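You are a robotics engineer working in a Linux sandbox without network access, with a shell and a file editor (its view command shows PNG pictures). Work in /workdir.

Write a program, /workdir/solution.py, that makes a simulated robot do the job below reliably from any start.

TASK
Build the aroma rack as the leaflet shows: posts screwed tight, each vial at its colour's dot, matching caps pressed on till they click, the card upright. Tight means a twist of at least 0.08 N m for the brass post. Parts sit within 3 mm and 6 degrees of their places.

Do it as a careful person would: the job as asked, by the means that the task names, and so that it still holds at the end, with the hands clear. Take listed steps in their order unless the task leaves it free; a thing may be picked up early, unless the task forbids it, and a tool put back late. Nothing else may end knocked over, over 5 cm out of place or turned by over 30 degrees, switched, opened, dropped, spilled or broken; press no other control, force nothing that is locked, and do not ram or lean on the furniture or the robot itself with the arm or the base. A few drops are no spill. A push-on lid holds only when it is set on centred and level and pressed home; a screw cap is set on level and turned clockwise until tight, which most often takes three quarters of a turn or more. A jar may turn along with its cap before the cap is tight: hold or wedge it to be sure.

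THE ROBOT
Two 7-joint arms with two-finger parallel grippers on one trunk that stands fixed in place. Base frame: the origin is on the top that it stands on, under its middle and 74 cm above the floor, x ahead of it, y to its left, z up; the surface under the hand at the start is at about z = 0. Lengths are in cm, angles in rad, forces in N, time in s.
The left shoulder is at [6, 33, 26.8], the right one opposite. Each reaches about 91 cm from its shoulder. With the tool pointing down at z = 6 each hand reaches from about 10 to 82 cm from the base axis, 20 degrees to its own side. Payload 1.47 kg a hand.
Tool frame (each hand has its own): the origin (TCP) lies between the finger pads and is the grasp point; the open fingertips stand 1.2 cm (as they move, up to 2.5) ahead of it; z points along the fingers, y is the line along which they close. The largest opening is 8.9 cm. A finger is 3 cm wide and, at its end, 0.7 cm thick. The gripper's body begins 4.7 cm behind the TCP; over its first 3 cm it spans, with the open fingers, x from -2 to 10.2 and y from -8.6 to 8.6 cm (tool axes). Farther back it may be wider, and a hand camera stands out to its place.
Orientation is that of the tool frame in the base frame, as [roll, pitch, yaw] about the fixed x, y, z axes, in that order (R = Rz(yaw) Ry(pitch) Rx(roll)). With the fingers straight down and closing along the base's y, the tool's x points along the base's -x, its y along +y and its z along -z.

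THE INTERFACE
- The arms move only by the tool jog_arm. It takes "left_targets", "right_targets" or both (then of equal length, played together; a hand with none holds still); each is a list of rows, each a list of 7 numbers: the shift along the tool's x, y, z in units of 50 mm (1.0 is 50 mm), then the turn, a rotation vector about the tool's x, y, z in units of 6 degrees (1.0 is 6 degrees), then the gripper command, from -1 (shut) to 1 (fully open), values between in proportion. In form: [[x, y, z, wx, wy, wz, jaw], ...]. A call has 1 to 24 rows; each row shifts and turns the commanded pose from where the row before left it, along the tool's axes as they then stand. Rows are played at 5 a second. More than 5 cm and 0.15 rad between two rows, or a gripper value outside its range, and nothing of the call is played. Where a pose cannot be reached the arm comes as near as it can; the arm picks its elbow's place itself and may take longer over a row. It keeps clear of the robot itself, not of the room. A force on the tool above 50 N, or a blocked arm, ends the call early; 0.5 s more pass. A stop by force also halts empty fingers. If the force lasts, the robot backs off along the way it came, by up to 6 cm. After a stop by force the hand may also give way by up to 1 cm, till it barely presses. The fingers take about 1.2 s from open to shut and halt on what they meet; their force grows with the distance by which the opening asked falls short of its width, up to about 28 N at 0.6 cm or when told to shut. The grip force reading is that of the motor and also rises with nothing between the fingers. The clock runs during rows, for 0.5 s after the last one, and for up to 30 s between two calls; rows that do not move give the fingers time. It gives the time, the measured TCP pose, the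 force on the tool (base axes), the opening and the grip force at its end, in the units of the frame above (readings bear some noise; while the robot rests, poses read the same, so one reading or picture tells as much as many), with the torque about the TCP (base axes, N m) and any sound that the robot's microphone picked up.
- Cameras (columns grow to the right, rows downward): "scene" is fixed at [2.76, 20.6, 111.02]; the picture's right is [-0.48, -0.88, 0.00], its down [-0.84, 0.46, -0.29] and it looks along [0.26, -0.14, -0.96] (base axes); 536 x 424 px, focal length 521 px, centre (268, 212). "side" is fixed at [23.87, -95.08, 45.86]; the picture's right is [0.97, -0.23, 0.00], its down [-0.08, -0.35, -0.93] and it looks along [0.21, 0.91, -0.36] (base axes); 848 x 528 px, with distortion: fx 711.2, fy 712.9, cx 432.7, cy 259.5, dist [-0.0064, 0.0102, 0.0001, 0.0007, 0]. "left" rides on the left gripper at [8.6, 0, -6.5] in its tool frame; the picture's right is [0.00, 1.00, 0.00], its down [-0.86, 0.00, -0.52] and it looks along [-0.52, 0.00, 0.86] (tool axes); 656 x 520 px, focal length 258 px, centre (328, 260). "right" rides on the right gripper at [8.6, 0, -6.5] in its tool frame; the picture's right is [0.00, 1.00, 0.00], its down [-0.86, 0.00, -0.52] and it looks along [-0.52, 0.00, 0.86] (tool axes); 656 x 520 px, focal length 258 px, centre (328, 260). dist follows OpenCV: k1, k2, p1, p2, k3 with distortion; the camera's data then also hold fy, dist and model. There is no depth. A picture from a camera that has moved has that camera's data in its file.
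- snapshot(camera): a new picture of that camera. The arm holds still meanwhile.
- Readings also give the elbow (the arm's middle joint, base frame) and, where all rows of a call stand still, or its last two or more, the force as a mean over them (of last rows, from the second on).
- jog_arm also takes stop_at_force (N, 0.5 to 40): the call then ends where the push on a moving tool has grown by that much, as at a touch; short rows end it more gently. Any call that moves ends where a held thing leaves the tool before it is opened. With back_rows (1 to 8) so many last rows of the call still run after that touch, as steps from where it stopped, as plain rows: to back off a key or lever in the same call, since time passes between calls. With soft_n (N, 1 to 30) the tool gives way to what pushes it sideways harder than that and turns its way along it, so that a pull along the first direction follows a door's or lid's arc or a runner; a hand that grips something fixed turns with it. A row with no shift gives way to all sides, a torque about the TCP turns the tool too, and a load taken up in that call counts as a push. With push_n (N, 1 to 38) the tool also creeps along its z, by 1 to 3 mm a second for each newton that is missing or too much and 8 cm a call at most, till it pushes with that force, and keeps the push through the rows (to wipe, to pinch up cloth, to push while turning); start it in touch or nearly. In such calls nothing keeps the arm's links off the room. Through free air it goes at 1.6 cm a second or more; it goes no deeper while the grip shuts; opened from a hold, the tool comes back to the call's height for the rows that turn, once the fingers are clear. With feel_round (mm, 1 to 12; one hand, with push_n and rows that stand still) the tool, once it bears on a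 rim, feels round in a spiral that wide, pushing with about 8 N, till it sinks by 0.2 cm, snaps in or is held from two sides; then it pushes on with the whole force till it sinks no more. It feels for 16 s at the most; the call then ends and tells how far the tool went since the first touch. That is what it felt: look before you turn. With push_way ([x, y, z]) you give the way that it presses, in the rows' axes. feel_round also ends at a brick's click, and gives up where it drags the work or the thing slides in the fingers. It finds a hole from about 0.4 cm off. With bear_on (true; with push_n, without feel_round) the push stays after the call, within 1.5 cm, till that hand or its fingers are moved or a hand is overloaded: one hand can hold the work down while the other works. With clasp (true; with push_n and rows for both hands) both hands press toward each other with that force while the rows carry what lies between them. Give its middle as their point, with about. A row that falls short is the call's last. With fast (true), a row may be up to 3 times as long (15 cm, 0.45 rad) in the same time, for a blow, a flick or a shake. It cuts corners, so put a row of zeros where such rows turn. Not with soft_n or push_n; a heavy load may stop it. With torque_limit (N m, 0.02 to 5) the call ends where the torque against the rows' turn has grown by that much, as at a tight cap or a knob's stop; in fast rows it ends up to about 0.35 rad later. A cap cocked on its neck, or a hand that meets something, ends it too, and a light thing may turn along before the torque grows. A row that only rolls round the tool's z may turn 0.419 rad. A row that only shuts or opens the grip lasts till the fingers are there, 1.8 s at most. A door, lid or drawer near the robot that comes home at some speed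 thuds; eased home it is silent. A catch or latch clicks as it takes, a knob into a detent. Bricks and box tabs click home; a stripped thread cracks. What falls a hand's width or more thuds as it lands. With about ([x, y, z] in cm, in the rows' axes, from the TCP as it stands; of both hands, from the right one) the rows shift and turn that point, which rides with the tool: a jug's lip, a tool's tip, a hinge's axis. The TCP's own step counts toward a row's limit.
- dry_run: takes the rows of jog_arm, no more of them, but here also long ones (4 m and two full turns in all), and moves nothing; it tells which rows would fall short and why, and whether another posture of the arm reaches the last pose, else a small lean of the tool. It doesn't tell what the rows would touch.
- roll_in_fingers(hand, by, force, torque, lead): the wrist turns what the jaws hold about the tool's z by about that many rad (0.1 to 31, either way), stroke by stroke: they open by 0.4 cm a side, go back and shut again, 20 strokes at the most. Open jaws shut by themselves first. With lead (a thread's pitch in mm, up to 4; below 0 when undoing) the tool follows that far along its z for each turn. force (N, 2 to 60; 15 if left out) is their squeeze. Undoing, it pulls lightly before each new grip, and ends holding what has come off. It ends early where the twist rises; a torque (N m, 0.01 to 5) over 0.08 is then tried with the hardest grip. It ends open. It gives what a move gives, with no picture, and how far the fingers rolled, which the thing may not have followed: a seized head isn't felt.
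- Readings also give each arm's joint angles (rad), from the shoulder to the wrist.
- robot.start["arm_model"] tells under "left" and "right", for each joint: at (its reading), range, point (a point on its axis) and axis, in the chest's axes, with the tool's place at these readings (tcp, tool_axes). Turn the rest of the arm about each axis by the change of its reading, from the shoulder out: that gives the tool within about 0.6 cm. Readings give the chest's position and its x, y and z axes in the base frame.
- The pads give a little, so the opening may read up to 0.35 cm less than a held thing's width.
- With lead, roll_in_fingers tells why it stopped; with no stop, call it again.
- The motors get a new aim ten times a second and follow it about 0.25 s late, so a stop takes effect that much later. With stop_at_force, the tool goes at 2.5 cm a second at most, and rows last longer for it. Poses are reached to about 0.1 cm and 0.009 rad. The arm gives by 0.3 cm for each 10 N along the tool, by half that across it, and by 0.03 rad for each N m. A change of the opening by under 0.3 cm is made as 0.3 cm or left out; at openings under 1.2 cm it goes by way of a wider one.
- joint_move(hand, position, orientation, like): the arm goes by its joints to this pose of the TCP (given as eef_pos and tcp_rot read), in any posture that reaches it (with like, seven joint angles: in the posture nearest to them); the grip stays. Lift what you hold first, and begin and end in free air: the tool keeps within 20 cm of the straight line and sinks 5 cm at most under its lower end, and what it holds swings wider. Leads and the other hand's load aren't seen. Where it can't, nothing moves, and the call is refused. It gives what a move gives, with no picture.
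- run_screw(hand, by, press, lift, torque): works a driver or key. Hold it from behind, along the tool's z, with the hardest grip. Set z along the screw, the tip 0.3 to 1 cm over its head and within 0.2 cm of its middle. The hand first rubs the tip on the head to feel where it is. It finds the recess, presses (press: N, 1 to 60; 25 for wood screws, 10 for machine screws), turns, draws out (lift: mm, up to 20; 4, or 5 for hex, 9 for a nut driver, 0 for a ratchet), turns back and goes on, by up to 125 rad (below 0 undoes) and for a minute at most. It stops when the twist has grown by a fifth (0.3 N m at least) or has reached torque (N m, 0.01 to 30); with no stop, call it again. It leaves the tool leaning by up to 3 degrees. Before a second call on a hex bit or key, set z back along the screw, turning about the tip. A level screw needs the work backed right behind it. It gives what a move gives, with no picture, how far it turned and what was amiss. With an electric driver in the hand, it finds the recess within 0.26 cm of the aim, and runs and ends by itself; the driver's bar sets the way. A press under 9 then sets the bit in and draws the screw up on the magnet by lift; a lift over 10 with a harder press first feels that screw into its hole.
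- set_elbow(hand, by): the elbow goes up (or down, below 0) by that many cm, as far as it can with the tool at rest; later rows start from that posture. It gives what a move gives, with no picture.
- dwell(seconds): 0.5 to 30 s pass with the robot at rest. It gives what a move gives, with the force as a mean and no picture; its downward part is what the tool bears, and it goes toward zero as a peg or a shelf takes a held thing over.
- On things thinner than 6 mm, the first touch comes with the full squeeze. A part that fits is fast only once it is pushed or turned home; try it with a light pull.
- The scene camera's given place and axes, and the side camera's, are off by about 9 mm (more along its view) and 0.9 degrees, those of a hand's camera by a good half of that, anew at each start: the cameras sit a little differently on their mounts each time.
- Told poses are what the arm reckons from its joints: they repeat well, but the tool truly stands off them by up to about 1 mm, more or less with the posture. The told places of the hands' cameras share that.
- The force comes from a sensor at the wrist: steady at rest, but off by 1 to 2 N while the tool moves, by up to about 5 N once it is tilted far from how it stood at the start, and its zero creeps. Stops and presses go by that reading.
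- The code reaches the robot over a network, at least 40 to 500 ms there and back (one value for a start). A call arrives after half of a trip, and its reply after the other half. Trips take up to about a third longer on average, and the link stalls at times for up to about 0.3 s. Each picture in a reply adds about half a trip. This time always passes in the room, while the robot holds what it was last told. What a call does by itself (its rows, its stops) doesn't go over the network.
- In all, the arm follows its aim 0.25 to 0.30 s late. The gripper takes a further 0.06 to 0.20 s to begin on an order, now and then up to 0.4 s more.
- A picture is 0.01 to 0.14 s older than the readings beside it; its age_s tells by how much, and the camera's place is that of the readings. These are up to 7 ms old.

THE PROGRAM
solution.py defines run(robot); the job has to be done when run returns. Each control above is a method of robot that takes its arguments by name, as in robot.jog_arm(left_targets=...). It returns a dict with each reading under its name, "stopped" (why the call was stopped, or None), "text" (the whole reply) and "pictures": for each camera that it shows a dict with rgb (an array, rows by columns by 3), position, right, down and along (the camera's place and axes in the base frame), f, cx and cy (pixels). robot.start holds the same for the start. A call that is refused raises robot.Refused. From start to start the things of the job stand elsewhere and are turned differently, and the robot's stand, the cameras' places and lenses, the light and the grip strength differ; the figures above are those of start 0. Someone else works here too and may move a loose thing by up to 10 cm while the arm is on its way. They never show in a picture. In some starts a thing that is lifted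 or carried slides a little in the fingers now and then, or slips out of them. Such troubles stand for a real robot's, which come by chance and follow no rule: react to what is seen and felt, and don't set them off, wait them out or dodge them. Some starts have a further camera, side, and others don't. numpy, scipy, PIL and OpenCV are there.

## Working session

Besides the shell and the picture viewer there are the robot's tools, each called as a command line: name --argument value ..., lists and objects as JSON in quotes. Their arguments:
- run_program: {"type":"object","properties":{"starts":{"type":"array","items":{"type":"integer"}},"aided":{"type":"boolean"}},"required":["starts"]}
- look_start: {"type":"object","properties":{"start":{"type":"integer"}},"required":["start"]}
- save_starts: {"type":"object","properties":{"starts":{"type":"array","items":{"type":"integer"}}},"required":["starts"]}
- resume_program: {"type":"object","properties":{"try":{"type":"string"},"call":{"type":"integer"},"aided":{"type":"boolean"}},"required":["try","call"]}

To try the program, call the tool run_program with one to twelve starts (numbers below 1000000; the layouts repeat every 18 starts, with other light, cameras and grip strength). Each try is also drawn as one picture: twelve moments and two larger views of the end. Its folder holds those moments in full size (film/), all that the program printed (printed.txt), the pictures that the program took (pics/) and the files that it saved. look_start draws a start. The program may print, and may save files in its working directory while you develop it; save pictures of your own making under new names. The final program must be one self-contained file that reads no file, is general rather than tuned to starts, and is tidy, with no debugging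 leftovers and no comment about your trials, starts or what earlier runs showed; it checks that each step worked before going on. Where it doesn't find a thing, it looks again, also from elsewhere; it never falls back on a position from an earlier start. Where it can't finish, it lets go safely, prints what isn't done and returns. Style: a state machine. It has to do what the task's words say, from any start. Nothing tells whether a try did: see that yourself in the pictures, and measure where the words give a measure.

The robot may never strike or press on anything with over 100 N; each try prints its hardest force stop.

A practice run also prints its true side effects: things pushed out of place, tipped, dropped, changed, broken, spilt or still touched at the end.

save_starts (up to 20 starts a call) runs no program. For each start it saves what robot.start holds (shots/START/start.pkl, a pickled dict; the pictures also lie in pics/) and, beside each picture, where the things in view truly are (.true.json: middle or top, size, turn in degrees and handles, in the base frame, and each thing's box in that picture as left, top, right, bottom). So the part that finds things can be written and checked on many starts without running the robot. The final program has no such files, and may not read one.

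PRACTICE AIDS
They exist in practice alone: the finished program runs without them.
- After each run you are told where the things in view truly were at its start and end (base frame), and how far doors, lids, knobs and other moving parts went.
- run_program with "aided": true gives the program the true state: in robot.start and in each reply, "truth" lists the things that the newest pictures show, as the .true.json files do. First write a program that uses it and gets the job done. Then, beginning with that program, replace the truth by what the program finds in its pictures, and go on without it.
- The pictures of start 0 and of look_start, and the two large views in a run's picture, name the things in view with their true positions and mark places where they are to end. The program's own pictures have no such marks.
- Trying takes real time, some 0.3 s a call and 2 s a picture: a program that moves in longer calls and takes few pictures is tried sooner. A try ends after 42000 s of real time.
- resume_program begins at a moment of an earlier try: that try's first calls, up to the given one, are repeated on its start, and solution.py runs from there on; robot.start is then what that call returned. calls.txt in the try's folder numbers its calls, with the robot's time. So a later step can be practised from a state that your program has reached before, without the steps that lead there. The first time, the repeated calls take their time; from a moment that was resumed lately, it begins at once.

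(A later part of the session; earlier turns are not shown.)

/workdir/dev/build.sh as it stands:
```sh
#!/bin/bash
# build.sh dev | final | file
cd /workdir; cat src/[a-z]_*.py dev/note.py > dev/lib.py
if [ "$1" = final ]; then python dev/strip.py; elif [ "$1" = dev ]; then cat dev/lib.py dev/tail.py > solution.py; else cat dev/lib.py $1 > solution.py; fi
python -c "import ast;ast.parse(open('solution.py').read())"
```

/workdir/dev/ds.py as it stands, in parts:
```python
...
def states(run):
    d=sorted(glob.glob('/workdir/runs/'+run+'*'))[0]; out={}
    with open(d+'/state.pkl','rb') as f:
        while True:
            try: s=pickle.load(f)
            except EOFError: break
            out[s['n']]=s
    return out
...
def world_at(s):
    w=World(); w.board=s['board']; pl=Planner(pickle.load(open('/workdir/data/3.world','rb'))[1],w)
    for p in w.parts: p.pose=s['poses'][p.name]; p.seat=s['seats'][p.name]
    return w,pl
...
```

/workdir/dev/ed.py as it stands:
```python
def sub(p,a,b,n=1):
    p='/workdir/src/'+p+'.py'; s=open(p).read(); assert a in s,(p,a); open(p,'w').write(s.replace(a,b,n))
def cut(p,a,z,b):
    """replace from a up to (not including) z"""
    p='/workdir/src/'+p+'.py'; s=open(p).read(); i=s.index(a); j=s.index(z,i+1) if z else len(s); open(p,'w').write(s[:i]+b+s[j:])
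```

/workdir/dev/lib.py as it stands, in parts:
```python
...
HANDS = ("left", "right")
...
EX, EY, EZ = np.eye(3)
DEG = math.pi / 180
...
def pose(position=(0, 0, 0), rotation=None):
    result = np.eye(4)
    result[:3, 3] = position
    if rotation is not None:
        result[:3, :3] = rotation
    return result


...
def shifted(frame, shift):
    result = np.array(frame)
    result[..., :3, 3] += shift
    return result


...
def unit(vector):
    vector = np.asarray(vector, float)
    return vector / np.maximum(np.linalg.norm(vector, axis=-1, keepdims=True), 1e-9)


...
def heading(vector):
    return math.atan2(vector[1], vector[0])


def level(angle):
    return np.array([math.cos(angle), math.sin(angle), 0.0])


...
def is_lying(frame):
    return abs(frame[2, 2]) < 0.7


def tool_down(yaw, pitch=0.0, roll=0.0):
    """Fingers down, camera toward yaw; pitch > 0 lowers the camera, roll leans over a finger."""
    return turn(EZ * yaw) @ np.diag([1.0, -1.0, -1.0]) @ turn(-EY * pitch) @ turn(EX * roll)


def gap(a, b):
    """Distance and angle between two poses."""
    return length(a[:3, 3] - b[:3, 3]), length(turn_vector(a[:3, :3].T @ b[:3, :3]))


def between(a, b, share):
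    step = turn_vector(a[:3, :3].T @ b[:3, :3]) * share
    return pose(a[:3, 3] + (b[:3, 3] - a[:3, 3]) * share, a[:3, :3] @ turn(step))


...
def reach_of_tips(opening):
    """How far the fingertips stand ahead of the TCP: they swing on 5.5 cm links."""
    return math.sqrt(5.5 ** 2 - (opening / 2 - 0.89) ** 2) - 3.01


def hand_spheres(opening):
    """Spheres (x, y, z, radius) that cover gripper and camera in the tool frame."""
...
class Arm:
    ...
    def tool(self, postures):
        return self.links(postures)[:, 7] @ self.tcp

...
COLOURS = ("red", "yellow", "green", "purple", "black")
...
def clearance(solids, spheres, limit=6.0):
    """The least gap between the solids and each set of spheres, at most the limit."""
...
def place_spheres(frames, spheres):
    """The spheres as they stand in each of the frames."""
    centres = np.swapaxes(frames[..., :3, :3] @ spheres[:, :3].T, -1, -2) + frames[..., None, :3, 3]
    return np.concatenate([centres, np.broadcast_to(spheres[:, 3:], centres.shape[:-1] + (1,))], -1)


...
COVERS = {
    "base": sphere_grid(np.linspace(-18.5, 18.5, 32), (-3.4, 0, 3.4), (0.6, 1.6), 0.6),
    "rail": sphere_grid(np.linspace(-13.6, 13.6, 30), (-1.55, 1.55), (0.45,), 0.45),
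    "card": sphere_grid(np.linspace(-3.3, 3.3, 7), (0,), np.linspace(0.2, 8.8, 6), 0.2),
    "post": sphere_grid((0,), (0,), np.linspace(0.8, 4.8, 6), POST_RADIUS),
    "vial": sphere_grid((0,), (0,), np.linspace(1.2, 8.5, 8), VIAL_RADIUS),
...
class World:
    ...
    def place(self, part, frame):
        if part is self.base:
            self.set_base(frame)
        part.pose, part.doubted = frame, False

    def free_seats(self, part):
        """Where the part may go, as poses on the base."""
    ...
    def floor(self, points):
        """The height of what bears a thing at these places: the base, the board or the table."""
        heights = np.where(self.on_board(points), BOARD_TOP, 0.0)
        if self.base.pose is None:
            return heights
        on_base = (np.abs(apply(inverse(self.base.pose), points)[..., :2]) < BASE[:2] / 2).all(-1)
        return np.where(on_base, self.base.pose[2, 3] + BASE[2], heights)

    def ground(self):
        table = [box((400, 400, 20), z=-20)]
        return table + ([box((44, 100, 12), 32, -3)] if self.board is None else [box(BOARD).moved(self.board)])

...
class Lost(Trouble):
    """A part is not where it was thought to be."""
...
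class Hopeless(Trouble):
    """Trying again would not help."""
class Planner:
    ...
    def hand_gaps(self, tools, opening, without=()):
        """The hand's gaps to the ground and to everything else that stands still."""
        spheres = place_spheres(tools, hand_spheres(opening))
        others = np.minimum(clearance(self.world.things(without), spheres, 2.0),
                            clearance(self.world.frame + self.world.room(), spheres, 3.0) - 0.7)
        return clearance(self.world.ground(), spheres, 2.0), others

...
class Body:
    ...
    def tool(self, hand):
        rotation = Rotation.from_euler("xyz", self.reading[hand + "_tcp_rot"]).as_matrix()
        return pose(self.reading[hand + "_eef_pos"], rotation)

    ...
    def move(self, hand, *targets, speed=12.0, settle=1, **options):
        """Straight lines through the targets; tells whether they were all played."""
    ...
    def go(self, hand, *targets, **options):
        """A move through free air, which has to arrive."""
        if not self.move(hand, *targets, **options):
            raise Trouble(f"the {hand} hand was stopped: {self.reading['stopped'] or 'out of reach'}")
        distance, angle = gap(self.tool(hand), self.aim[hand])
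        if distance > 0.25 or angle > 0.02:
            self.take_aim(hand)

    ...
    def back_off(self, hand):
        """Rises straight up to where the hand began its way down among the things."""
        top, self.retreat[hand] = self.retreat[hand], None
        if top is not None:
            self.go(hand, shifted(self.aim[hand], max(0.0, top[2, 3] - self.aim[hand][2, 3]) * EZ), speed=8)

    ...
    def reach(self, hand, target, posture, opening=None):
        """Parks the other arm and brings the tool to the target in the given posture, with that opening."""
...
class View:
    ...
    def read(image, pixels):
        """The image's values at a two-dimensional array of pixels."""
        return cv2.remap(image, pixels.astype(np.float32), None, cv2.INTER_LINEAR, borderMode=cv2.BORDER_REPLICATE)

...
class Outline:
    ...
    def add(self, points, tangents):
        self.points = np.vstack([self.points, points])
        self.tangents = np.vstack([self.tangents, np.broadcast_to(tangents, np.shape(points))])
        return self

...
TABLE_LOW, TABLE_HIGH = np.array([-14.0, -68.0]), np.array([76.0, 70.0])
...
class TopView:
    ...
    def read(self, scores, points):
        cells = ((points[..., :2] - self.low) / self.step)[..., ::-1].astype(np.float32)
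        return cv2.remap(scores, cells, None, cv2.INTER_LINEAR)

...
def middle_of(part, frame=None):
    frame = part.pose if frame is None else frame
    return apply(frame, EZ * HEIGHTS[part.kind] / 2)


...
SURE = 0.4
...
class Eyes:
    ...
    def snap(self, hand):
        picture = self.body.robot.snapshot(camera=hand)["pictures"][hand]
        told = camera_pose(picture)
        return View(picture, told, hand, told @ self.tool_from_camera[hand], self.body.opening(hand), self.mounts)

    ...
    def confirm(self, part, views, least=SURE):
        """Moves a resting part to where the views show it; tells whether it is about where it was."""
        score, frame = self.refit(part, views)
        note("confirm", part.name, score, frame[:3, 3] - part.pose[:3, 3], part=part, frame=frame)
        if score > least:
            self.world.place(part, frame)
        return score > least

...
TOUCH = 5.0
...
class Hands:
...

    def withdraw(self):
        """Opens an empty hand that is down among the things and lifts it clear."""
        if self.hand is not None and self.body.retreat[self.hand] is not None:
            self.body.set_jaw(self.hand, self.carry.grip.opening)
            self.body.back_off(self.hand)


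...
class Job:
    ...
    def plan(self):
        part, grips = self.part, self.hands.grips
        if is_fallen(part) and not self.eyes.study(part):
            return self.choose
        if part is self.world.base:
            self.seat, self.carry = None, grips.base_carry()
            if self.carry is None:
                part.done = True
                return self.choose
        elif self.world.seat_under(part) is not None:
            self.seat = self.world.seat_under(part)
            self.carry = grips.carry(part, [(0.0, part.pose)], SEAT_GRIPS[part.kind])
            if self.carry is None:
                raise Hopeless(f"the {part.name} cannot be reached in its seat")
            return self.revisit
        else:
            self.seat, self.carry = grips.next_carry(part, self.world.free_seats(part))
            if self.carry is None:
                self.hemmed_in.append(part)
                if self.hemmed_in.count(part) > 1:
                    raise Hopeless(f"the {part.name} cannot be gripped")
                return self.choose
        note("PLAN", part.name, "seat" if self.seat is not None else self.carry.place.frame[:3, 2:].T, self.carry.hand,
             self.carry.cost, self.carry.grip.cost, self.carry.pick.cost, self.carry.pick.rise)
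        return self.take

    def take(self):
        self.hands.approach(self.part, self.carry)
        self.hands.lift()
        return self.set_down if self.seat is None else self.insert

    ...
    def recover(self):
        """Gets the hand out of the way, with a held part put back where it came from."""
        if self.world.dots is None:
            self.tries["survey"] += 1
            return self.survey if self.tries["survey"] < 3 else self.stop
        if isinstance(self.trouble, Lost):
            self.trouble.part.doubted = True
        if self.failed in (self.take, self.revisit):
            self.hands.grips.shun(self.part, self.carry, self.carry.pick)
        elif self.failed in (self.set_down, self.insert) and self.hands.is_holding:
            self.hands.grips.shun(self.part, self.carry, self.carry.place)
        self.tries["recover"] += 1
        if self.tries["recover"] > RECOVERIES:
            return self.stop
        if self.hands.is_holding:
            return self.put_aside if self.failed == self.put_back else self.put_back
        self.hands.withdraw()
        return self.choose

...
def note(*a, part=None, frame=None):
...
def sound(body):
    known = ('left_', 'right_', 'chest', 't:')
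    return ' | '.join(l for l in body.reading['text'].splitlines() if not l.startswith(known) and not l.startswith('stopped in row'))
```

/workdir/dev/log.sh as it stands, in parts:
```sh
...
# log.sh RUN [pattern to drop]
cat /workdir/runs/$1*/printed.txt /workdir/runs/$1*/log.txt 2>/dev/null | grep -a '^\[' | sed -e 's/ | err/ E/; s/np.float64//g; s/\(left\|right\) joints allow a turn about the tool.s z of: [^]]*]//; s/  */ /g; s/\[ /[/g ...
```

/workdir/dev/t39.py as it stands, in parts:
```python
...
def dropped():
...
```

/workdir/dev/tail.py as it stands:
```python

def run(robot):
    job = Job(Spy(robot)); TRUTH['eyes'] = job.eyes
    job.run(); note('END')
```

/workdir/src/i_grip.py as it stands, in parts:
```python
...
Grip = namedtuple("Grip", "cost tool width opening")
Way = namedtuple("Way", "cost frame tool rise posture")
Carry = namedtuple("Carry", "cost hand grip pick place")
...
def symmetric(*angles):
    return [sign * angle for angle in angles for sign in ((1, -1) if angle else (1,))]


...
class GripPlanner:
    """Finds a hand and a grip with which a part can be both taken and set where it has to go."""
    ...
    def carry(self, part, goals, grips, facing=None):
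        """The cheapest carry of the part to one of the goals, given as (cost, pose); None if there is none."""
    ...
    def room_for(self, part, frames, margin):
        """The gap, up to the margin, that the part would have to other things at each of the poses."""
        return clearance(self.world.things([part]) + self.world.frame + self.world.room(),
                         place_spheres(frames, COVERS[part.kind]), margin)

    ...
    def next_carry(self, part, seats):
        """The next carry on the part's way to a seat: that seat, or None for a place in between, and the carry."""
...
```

View /workdir/v/a.png

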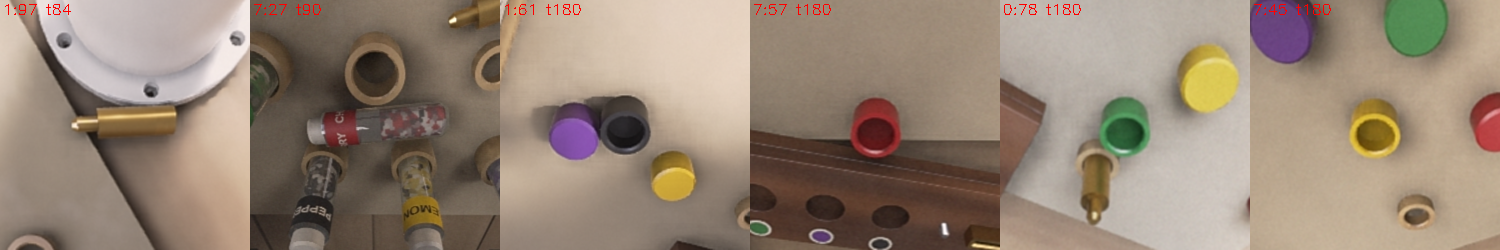

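```bash
cd /workdir/dev; python - <<'E'
from ed import *
s=open('../src/i_grip.py').read()
s+='''
    def shifts(self, part):
        """Level shifts, as (cost, shift), that would slide a hemmed-in part into the open; the best come first."""
        world, frame = self.world, part.pose
        along = frame[:3, 0] if part.kind == "rail" else frame[:3, 2] if is_lying(frame) else None
        angles = np.arange(0, 360, 30) if along is None else heading(along) / DEG + np.add.outer((0, 180), symmetric(0, 20))
        options = []
        for (rank, angle), far in itertools.product(enumerate(angles.ravel()), (4, 7, 11, 16)):
            path = np.array([shifted(frame, share * far * level(angle * DEG)) for share in np.linspace(0, 1, far + 1)])
            gaps = np.minimum(self.room_for(part, path, 5.0), 5 + 20 * clearance(world.ground(), place_spheres(path, COVERS[part.kind])))
            end = middle_of(part, path[-1])
            if gaps.min() > min(gaps[0], 0) - 0.25 and (TABLE_LOW + 10 < end[:2]).all() and (end[:2] < TABLE_HIGH - 10).all():
                askew = along is not None and rank % 3 > 0
                options.append((0.12 * far + 0.8 * askew - self.room_for(part, path[-1:], 4.0)[0], far * level(angle * DEG)))
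        return sorted(options, key=lambda option: option[0])

    def push(self, part):
        """A stroke of the shut fingertips that slides the part into the open, as a carry; None if there is none."""
        leans = [(pitch, roll) for pitch in symmetric(0, 15, 30) for roll in symmetric(0, 15, 30) if math.hypot(pitch, roll) < 35]
        turns = np.array([pose(rotation=tool_down(yaw * DEG, pitch * DEG, roll * DEG)) for yaw in range(0, 360, 30) for pitch, roll in leans])
        turns = turns @ pose(-reach_of_tips(0.0) * EZ)
        fingers, body = place_spheres(turns, hand_spheres(0.0)), place_spheres(part.pose, COVERS[part.kind])
        turns[:, 2, 3] -= (fingers[..., 2] - fingers[..., 3]).min(1)
        rise, best = self.rise(part, part.pose), None
        for cost, shift in self.shifts(part)[:12]:
            if best is not None and best.cost < cost + 1:
                break
            way = unit(shift)
            *rear, radius = body[np.argmin(body[:, :3] @ way - body[:, 3])]
            tips = rear - (radius + 2.3) * way
            tips[2] = max(rear[2] - radius, self.world.floor(tips + np.outer((-1.5, 0, 1.5), way)).max()) + 0.28
            starts, stroke = shifted(turns, tips), shift + 1.5 * way
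            costs = cost + 4 * (1 + starts[:, 2, 2]) + np.abs(starts[:, :3, 0] @ way)
            steps = [(height * EZ, ()) for height in (0, 1.5, 3, 5, 7)]
            steps += [(share * stroke + height * EZ, [part]) for share in np.linspace(1, 0.1, 10) for height in (0, 4)]
            for step, without in steps:
                todo = np.flatnonzero(costs < np.inf)
                if len(todo):
                    gaps = np.min(self.planner.hand_gaps(shifted(starts[todo], step), 0.0, without), 0)
                    costs[todo[gaps < 0.15]] = np.inf
            todo = np.argsort(costs)[:min(60, np.isfinite(costs).sum())]
            lines = np.stack([shifted(starts[todo], step) for step in (rise * EZ, 0, stroke / 2, stroke, stroke + rise * EZ)], 1)
            for hand in HANDS if len(todo) else ():
                postures, strain = self.planner.postures(hand, lines, 0.0)
                strain += costs[todo] + 0.5 * self.failures[part, hand]
                index = np.argmin(strain)
                if strain[index] < (np.inf if best is None else best.cost):
                    ways = [Way(0.0, shifted(part.pose, moved), lines[index, row], rise, postures[index])
                            for moved, row in ((0, 1), (shift, 3))]
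                    best = Carry(strain[index], hand, Grip(0.0, None, 0.0, 0.0), *ways)
        return best
'''
open('../src/i_grip.py','w').write(s)
sub('j_hands','''    def withdraw(self):
''','''    def push(self, part, stroke):
        """Slides the part along with the shut fingertips; it has to be looked at afresh afterward."""
        body, hand, way = self.body, stroke.hand, stroke.pick
        self.part, self.carry, self.hand = part, stroke, hand
        body.reach(hand, shifted(way.tool, way.rise * EZ), way.posture, 0.0)
        if not self.eyes.confirm(part, [self.eyes.snap(hand)], SURE / 2) or gap(part.pose, way.frame)[0] > 0.6:
            raise Lost(part, "is not at its place")
        body.retreat[hand] = body.aim[hand]
        if not body.move(hand, way.tool, stop_at_force=TOUCH):
            raise Lost(part, "could not be reached")
        body.move(hand, stroke.place.tool, speed=2, stop_at_force=TOUCH)
        share = gap(body.tool(hand), way.tool)[0] / gap(stroke.place.tool, way.tool)[0]
        note("pushed", share, sound(body))
        part.pose, part.doubted = between(way.frame, stroke.place.frame, share), True
        body.go(hand, between(body.aim[hand], way.tool, 0.1), speed=4)
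        body.back_off(hand)

    def withdraw(self):
''')
sub('z_job','''                if self.hemmed_in.count(part) > 1:
                    raise Hopeless(f"the {part.name} cannot be gripped")
                return self.choose
''','''                return self.push if self.hemmed_in.count(part) > 1 else self.choose
''')
sub('z_job','''    def take(self):
''','''    def push(self):
        """Slides a part that the fingers cannot get around into the open."""
        self.carry = self.hands.grips.push(self.part)
        if self.carry is None:
            raise Hopeless(f"the {self.part.name} cannot be gripped")
        note("PUSH", self.part.name, self.carry.hand, self.carry.cost, (self.carry.place.frame - self.part.pose)[:3, 3])
        self.hands.push(self.part, self.carry)
        return self.choose

    def take(self):
''')
sub('z_job','if self.failed in (self.take, self.revisit):','if self.failed in (self.take, self.revisit, self.push):')
E
./build.sh dev; cat > t40.py <<'E'
from t39 import *
L=[(s,n,name,st) for s,n,name,st in dropped() if f'{s}:{n}' in ('1:97','7:27')]
L.append((381,43,'post 2',states('024_start381')[43]))
for s,n,name,st in L+L[1:2]:
    w,pl=world_at(st); w.dots=list(COLOURS); gp=GripPlanner(pl); p=[q for q in w.parts if q.name==name][0]
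    if p.kind=='vial' and 'again' in dir():
        for v in w.vials:
            if v is not p: v.pose=None
    again=p.kind=='vial' or None
    if again is None and s!=381: del again
    for k in range(3):
        t0=time.time(); seat,c=gp.next_carry(p,w.free_seats(p))
        if c: print(s,n,'carry',c.cost); break
        print([(round(a,1),b[:2]) for a,b in gp.shifts(p)[:5]])
        c=gp.push(p)
        if c is None: print(s,n,'no push'); break
        print(s,n,'push',c.hand,round(c.cost,1),middle_of(p),middle_of(p,c.place.frame),c.pick.tool[:3,3],c.pick.tool[:3,2],c.pick.tool[:3,0],f'{time.time()-t0:.0f}s'); p.pose=c.place.frame
E
python t40.py | sed 's/np.float64//g; s/array//g'
```

```text
[((-2.1), ([-14.38,   7.02])), ((-1.9), ([-7.64,  7.92])), ((-1.3), ([-11.11,  11.52])), ((-1.2), ([-9.88,  4.83])), ((-0.8), ([-4.86,  5.04]))]
1 97 push left 0.2 [ 11.01 -27.64   1.15] [ -0.1  -16.12   1.15] [ 15.78 -30.53   3.96] [-0.35 -0.09 -0.93] [ 0.48  0.84 -0.26] 2s
1 97 carry 1.5086709698312744
[((-2.1), ([15.88,  1.93])), ((0.3), ([-3.97, -0.48])), ((0.4), ([10.92,  1.32])), ((0.6), ([-6.95, -0.84])), ((0.7), ([3.97, 0.48]))]
7 27 push right 3.1 [32.89 15.82  2.1 ] [36.86 16.3   2.1 ] [24.71 14.18  3.88] [ 0.44  0.32 -0.84] [-0.84  0.48 -0.26] 2s
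[((-2.2), ([10.92,  1.32])), ((-2.1), ([15.88,  1.93])), ((-0.1), ([6.95, 0.84])), ((0.3), ([-6.95, -0.84])), ((0.5), ([-3.97, -0.48]))]
7 27 push right 1.8 [36.86 16.3   2.1 ] [40.83 16.78  2.1 ] [28.55 14.9   3.88] [ 0.5   0.22 -0.84] [0.   0.97 0.26] 2s
7 27 carry 1.0074992421246887
[((-2.7), ([-7.82, -7.74])), ((-2.1), ([-11.37, -11.26])), ((-2.1), ([-2.99, -6.33])), ((-1.9), ([-4.7 , -9.95])), ((-1.3), ([ -6.83, -14.47]))]
381 43 no push
[((-2.1), ([15.88,  1.93])), ((0.3), ([-3.97, -0.48])), ((0.4), ([10.92,  1.32])), ((0.6), ([-6.95, -0.84])), ((0.7), ([3.97, 0.48]))]
7 27 push right -0.6 [32.89 15.82  2.1 ] [48.77 17.75  2.1 ] [25.79 14.33  3.67] [ 0.    0.26 -0.97] [1. 0. 0.] 1s
7 27 carry 0.713103278100966
```

```bash
cd /workdir && ls && wc -l src/*.py && cat dev/build.sh && ls dev runs | head -150
```

```text
data
dev
pics
runs
shots
solution.py
src
start0
v
   122 src/a_head.py
   127 src/b_arm.py
   225 src/c_world.py
   176 src/d_plan.py
   139 src/e_body.py
   237 src/f_see.py
   412 src/g_find.py
   209 src/h_eyes.py
   300 src/i_grip.py
   209 src/j_hands.py
   136 src/k_fit.py
   224 src/z_job.py
  2516 total
#!/bin/bash
# build.sh dev | final | file
cd /workdir; cat src/[a-z]_*.py dev/note.py > dev/lib.py
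if [ "$1" = final ]; then python dev/strip.py; elif [ "$1" = dev ]; then cat dev/lib.py dev/tail.py > solution.py; else cat dev/lib.py $1 > solution.py; fi
python -c "import ast;ast.parse(open('solution.py').read())"
dev:
__pycache__
build.sh
crops.py
ds.py
ed.py
end.py
geo.py
grips.py
last.py
lib.py
log.sh
mk.py
note.py
p2.py
p3.py
p4.py
p5.py
p6.py
p7.py
p8.py
p9.py
probe.py
slides.py
sol_021.py
t1.py
t10.py
t11.py
t12.py
t13.py
t14.py
t15.py
t16.py
t17.py
t18.py
t19.py
t2.py
t20.py
t21.py
t22.py
t23.py
t24.py
t25.py
t26.py
t27.py
t28.py
t29.py
t3.py
t30.py
t31.py
t32.py
t33.py
t34.py
t35.py
t36.py
t37.py
t38.py
t39.py
t4.py
t40.py
t5.py
t6.py
t7.py
t8.py
t9.py
tail.py
viz.py

runs:
002_start0
003_start0
004_start0
006_start0
006_start7
007_start1
007_start10
007_start11
007_start12
007_start13
007_start2
007_start3
007_start4
007_start5
007_start6
007_start8
007_start9
008_start108
008_start115
008_start14
008_start15
008_start16
008_start17
009_start115
009_start5
010_start15
011_start15
012_start15
013_start15
014_start3
015_start3
016_start11
016_start15
017_start11
017_start15
018_start11
018_start15
019_start0
019_start15
020_start0
020_start15
020_start3
020_start4
021_start360
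021_start361
021_start362
021_start363
021_start364
021_start365
021_start366
021_start367
021_start368
021_start369
021_start370
021_start372
022_start0
023_start363
024_start379
024_start380
024_start381
024_start383
024_start384
024_start386
024_start387
024_start389
024_start391
024_start392
024_start394
024_start395
025_start0
025_start1
025_start12
025_start5
025_start7
025_start9
```

```bash
cd /workdir && cat src/z_job.py
```

```text
# ---------------------------------------------------------------------------------------------
# The job as a state machine
# ---------------------------------------------------------------------------------------------

TRIES_PER_PART, RECOVERIES = 16, 30


class Job:
    """Each state is a method that gives the next one; a trouble in any of them leads to recover."""

    def __init__(self, robot):
        self.world = World()
        self.body = Body(robot, Planner(robot.start, self.world))
        self.eyes = Eyes(self.body)
        self.hands = Hands(self.body, self.eyes)
        self.fitter = Fitter(self.hands)
        self.part = self.seat = self.carry = self.trouble = self.failed = None
        self.tries, self.hemmed_in = Counter(), []

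    def run(self):
        state = self.survey
        while state is not None:
            try:
                state = state()
            except Trouble as trouble:
                note("TROUBLE", state.__name__, trouble)
                self.trouble, self.failed = trouble, state
                state = self.stop if isinstance(trouble, Hopeless) else self.recover

    def survey(self):
        """Finds the board and the base, calibrates the cameras on the base, then finds all parts."""
        world, eyes = self.world, self.eyes
        world.board, views = None, eyes.survey("right")
        world.board = guess = find_board(views) if views else None
        views += eyes.survey("left")
        world.board = find_board(views) if views else None
        if world.board is None:
            raise Trouble("the work board is not to be seen")
        if guess is None or gap(guess, world.board)[0] > 3:
            views += eyes.survey("left")
        world.place(world.base, find_base(views, world, TopView()))
        if world.base.pose is None:
            raise Trouble("the base is not to be seen")
        eyes.calibrate(views)
        world.board = fit(OUTLINES["board"], world.board, views, doubt_of(0.5, 1e-3, 1e-4, 0.01), WIDE)
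        world.dots = dot_colours(world.base.pose, views)
        if world.dots is None:
            raise Trouble("the dots on the base cannot be read")
        for parts in ([world.rail], [world.card], world.vials, world.caps, world.posts):
            eyes.detect(parts, views, fallen=parts is world.posts)
        return self.choose

    def choose(self):
        """Goes on with the first part in the leaflet's order that is not in its place."""
        world = self.world
        todo = [part for part in world.parts if not part.done]
        unsure = [part for part in world.parts if part.seat is None and (part.pose is None or part.doubted)]
        if not todo and not unsure:
            return self.inspect
        alike = [part for part in todo if part.kind == todo[0].kind]
        self.part = unsure[0] if unsure else min(alike, key=self.hemmed_in.count)
        self.tries[self.part] += 1
        if self.tries[self.part] > TRIES_PER_PART:
            raise Hopeless(f"the {self.part.name} could not be fitted")
        return self.locate if unsure else self.plan

    def locate(self):
        part = self.part
        if part.pose is None or not self.eyes.study(part):
            self.eyes.seek(part)
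        part.doubted = False
        return self.choose

    def plan(self):
        part, grips = self.part, self.hands.grips
        if is_fallen(part) and not self.eyes.study(part):
            return self.choose
        if part is self.world.base:
            self.seat, self.carry = None, grips.base_carry()
            if self.carry is None:
                part.done = True
                return self.choose
        elif self.world.seat_under(part) is not None:
            self.seat = self.world.seat_under(part)
            self.carry = grips.carry(part, [(0.0, part.pose)], SEAT_GRIPS[part.kind])
            if self.carry is None:
                raise Hopeless(f"the {part.name} cannot be reached in its seat")
            return self.revisit
        else:
            self.seat, self.carry = grips.next_carry(part, self.world.free_seats(part))
            if self.carry is None:
                self.hemmed_in.append(part)
                return self.push if self.hemmed_in.count(part) > 1 else self.choose
        note("PLAN", part.name, "seat" if self.seat is not None else self.carry.place.frame[:3, 2:].T, self.carry.hand,
             self.carry.cost, self.carry.grip.cost, self.carry.pick.cost, self.carry.pick.rise)
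        return self.take

    def push(self):
        """Slides a part that the fingers cannot get around into the open."""
        self.carry = self.hands.grips.push(self.part)
        if self.carry is None:
            raise Hopeless(f"the {self.part.name} cannot be gripped")
        note("PUSH", self.part.name, self.carry.hand, self.carry.cost, (self.carry.place.frame - self.part.pose)[:3, 3])
        self.hands.push(self.part, self.carry)
        return self.choose

    def take(self):
        self.hands.approach(self.part, self.carry)
        self.hands.lift()
        return self.set_down if self.seat is None else self.insert

    def revisit(self):
        """Goes back to a part that stands in its seat but is not yet as it should be."""
        note("REVISIT", self.part.name)
        self.hands.approach(self.part, self.carry)
        return self.fastening()

    def fastening(self):
        return {"post": self.screw, "cap": self.press, "card": self.steady}.get(self.part.kind, self.let_go)

    def set_down(self):
        self.hands.set_down(self.carry.place, self.carry.place.frame)
        self.part.done = self.part is self.world.base
        return self.choose

    def insert(self):
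        self.fitter.insert(self.seat)
        return self.fastening()

    def screw(self):
        if not self.fitter.screw(self.seat):
            raise Lost(self.part, "does not get tight")
        return self.verify

    def press(self):
        if not self.fitter.press(self.seat):
            raise Lost(self.part, "does not click")
        return self.verify

    def steady(self):
        self.fitter.steady(self.seat)
        return self.verify

    def let_go(self):
        self.hands.release(self.world.base.pose @ self.seat)
        return self.verify

    def verify(self):
        """Looks whether the part has stayed in its seat, now that the fingers are off it."""
        part, hand = self.part, self.hands.hand
        self.body.back_off(hand)
        views = [self.eyes.snap(hand)]
        seated = self.fitter.sight(self.seat, views[0])
        score, frame = self.fitter.measure(part, self.seat, views)
        note("verify", score, frame[:3, 3] - seated[:3, 3], part=part, frame=frame)
        if score < SURE / 2:
            raise Lost(part, "has not stayed in its seat")
        if part.kind == "card" and self.tries[part] < 5 and abs(self.fitter.lean(self.seat, views)) > 2 * UPRIGHT:
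            raise Lost(part, "leans in its slot")
        part.seat, part.done = self.seat, True
        self.world.set_base(self.world.base.pose)
        return self.choose

    def recover(self):
        """Gets the hand out of the way, with a held part put back where it came from."""
        if self.world.dots is None:
            self.tries["survey"] += 1
            return self.survey if self.tries["survey"] < 3 else self.stop
        if isinstance(self.trouble, Lost):
            self.trouble.part.doubted = True
        if self.failed in (self.take, self.revisit, self.push):
            self.hands.grips.shun(self.part, self.carry, self.carry.pick)
        elif self.failed in (self.set_down, self.insert) and self.hands.is_holding:
            self.hands.grips.shun(self.part, self.carry, self.carry.place)
        self.tries["recover"] += 1
        if self.tries["recover"] > RECOVERIES:
            return self.stop
        if self.hands.is_holding:
            return self.put_aside if self.failed == self.put_back else self.put_back
        self.hands.withdraw()
        return self.choose

    def put_back(self):
        self.hands.put_back()
        return self.choose

    def put_aside(self):
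        self.hands.put_aside()
        self.hands.withdraw()
        return self.choose

    def inspect(self):
        """Looks the finished rack over from both sides."""
        world, views = self.world, []
        for x in (-10, 6):
            views += self.eyes.look_at(apply(world.base.pose, (x, 0, 9)), views, world.parts, distances=(19, 24))
        if not views or not self.eyes.confirm(world.base, views, SURE / 2):
            raise Lost(world.base, "is not at its place")
        for part in [world.rail, *world.caps, world.card]:
            score, frame = self.fitter.measure(part, part.seat, views)
            note("inspect", part.name, self.eyes.in_view(part, views), score, frame[:3, 3] - part.pose[:3, 3], part=part, frame=frame)
            if score < SURE / 2 and self.eyes.in_view(part, views) > 0.45:
                part.seat, part.done = None, False
                raise Lost(part, "is no longer in its seat")
        return self.stop

    def stop(self):
        """Lets go of what is held, takes the hands clear and tells what is not done."""
        hands = self.hands
        steps = [lambda: hands.is_holding and hands.put_back(), lambda: hands.is_holding and hands.put_aside(),
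                 hands.withdraw, lambda: self.body.park("left"), lambda: self.body.park("right")]
        for step in steps:
            try:
                step()
            except Trouble as trouble:
                print(f"While stopping: {trouble}.")
        missing = [part.name for part in self.world.parts if not part.done]
        print(f"Not done ({self.trouble}): {', '.join(missing)}." if missing else "The aroma rack is built.")


def run(robot):
    Job(robot).run()
```

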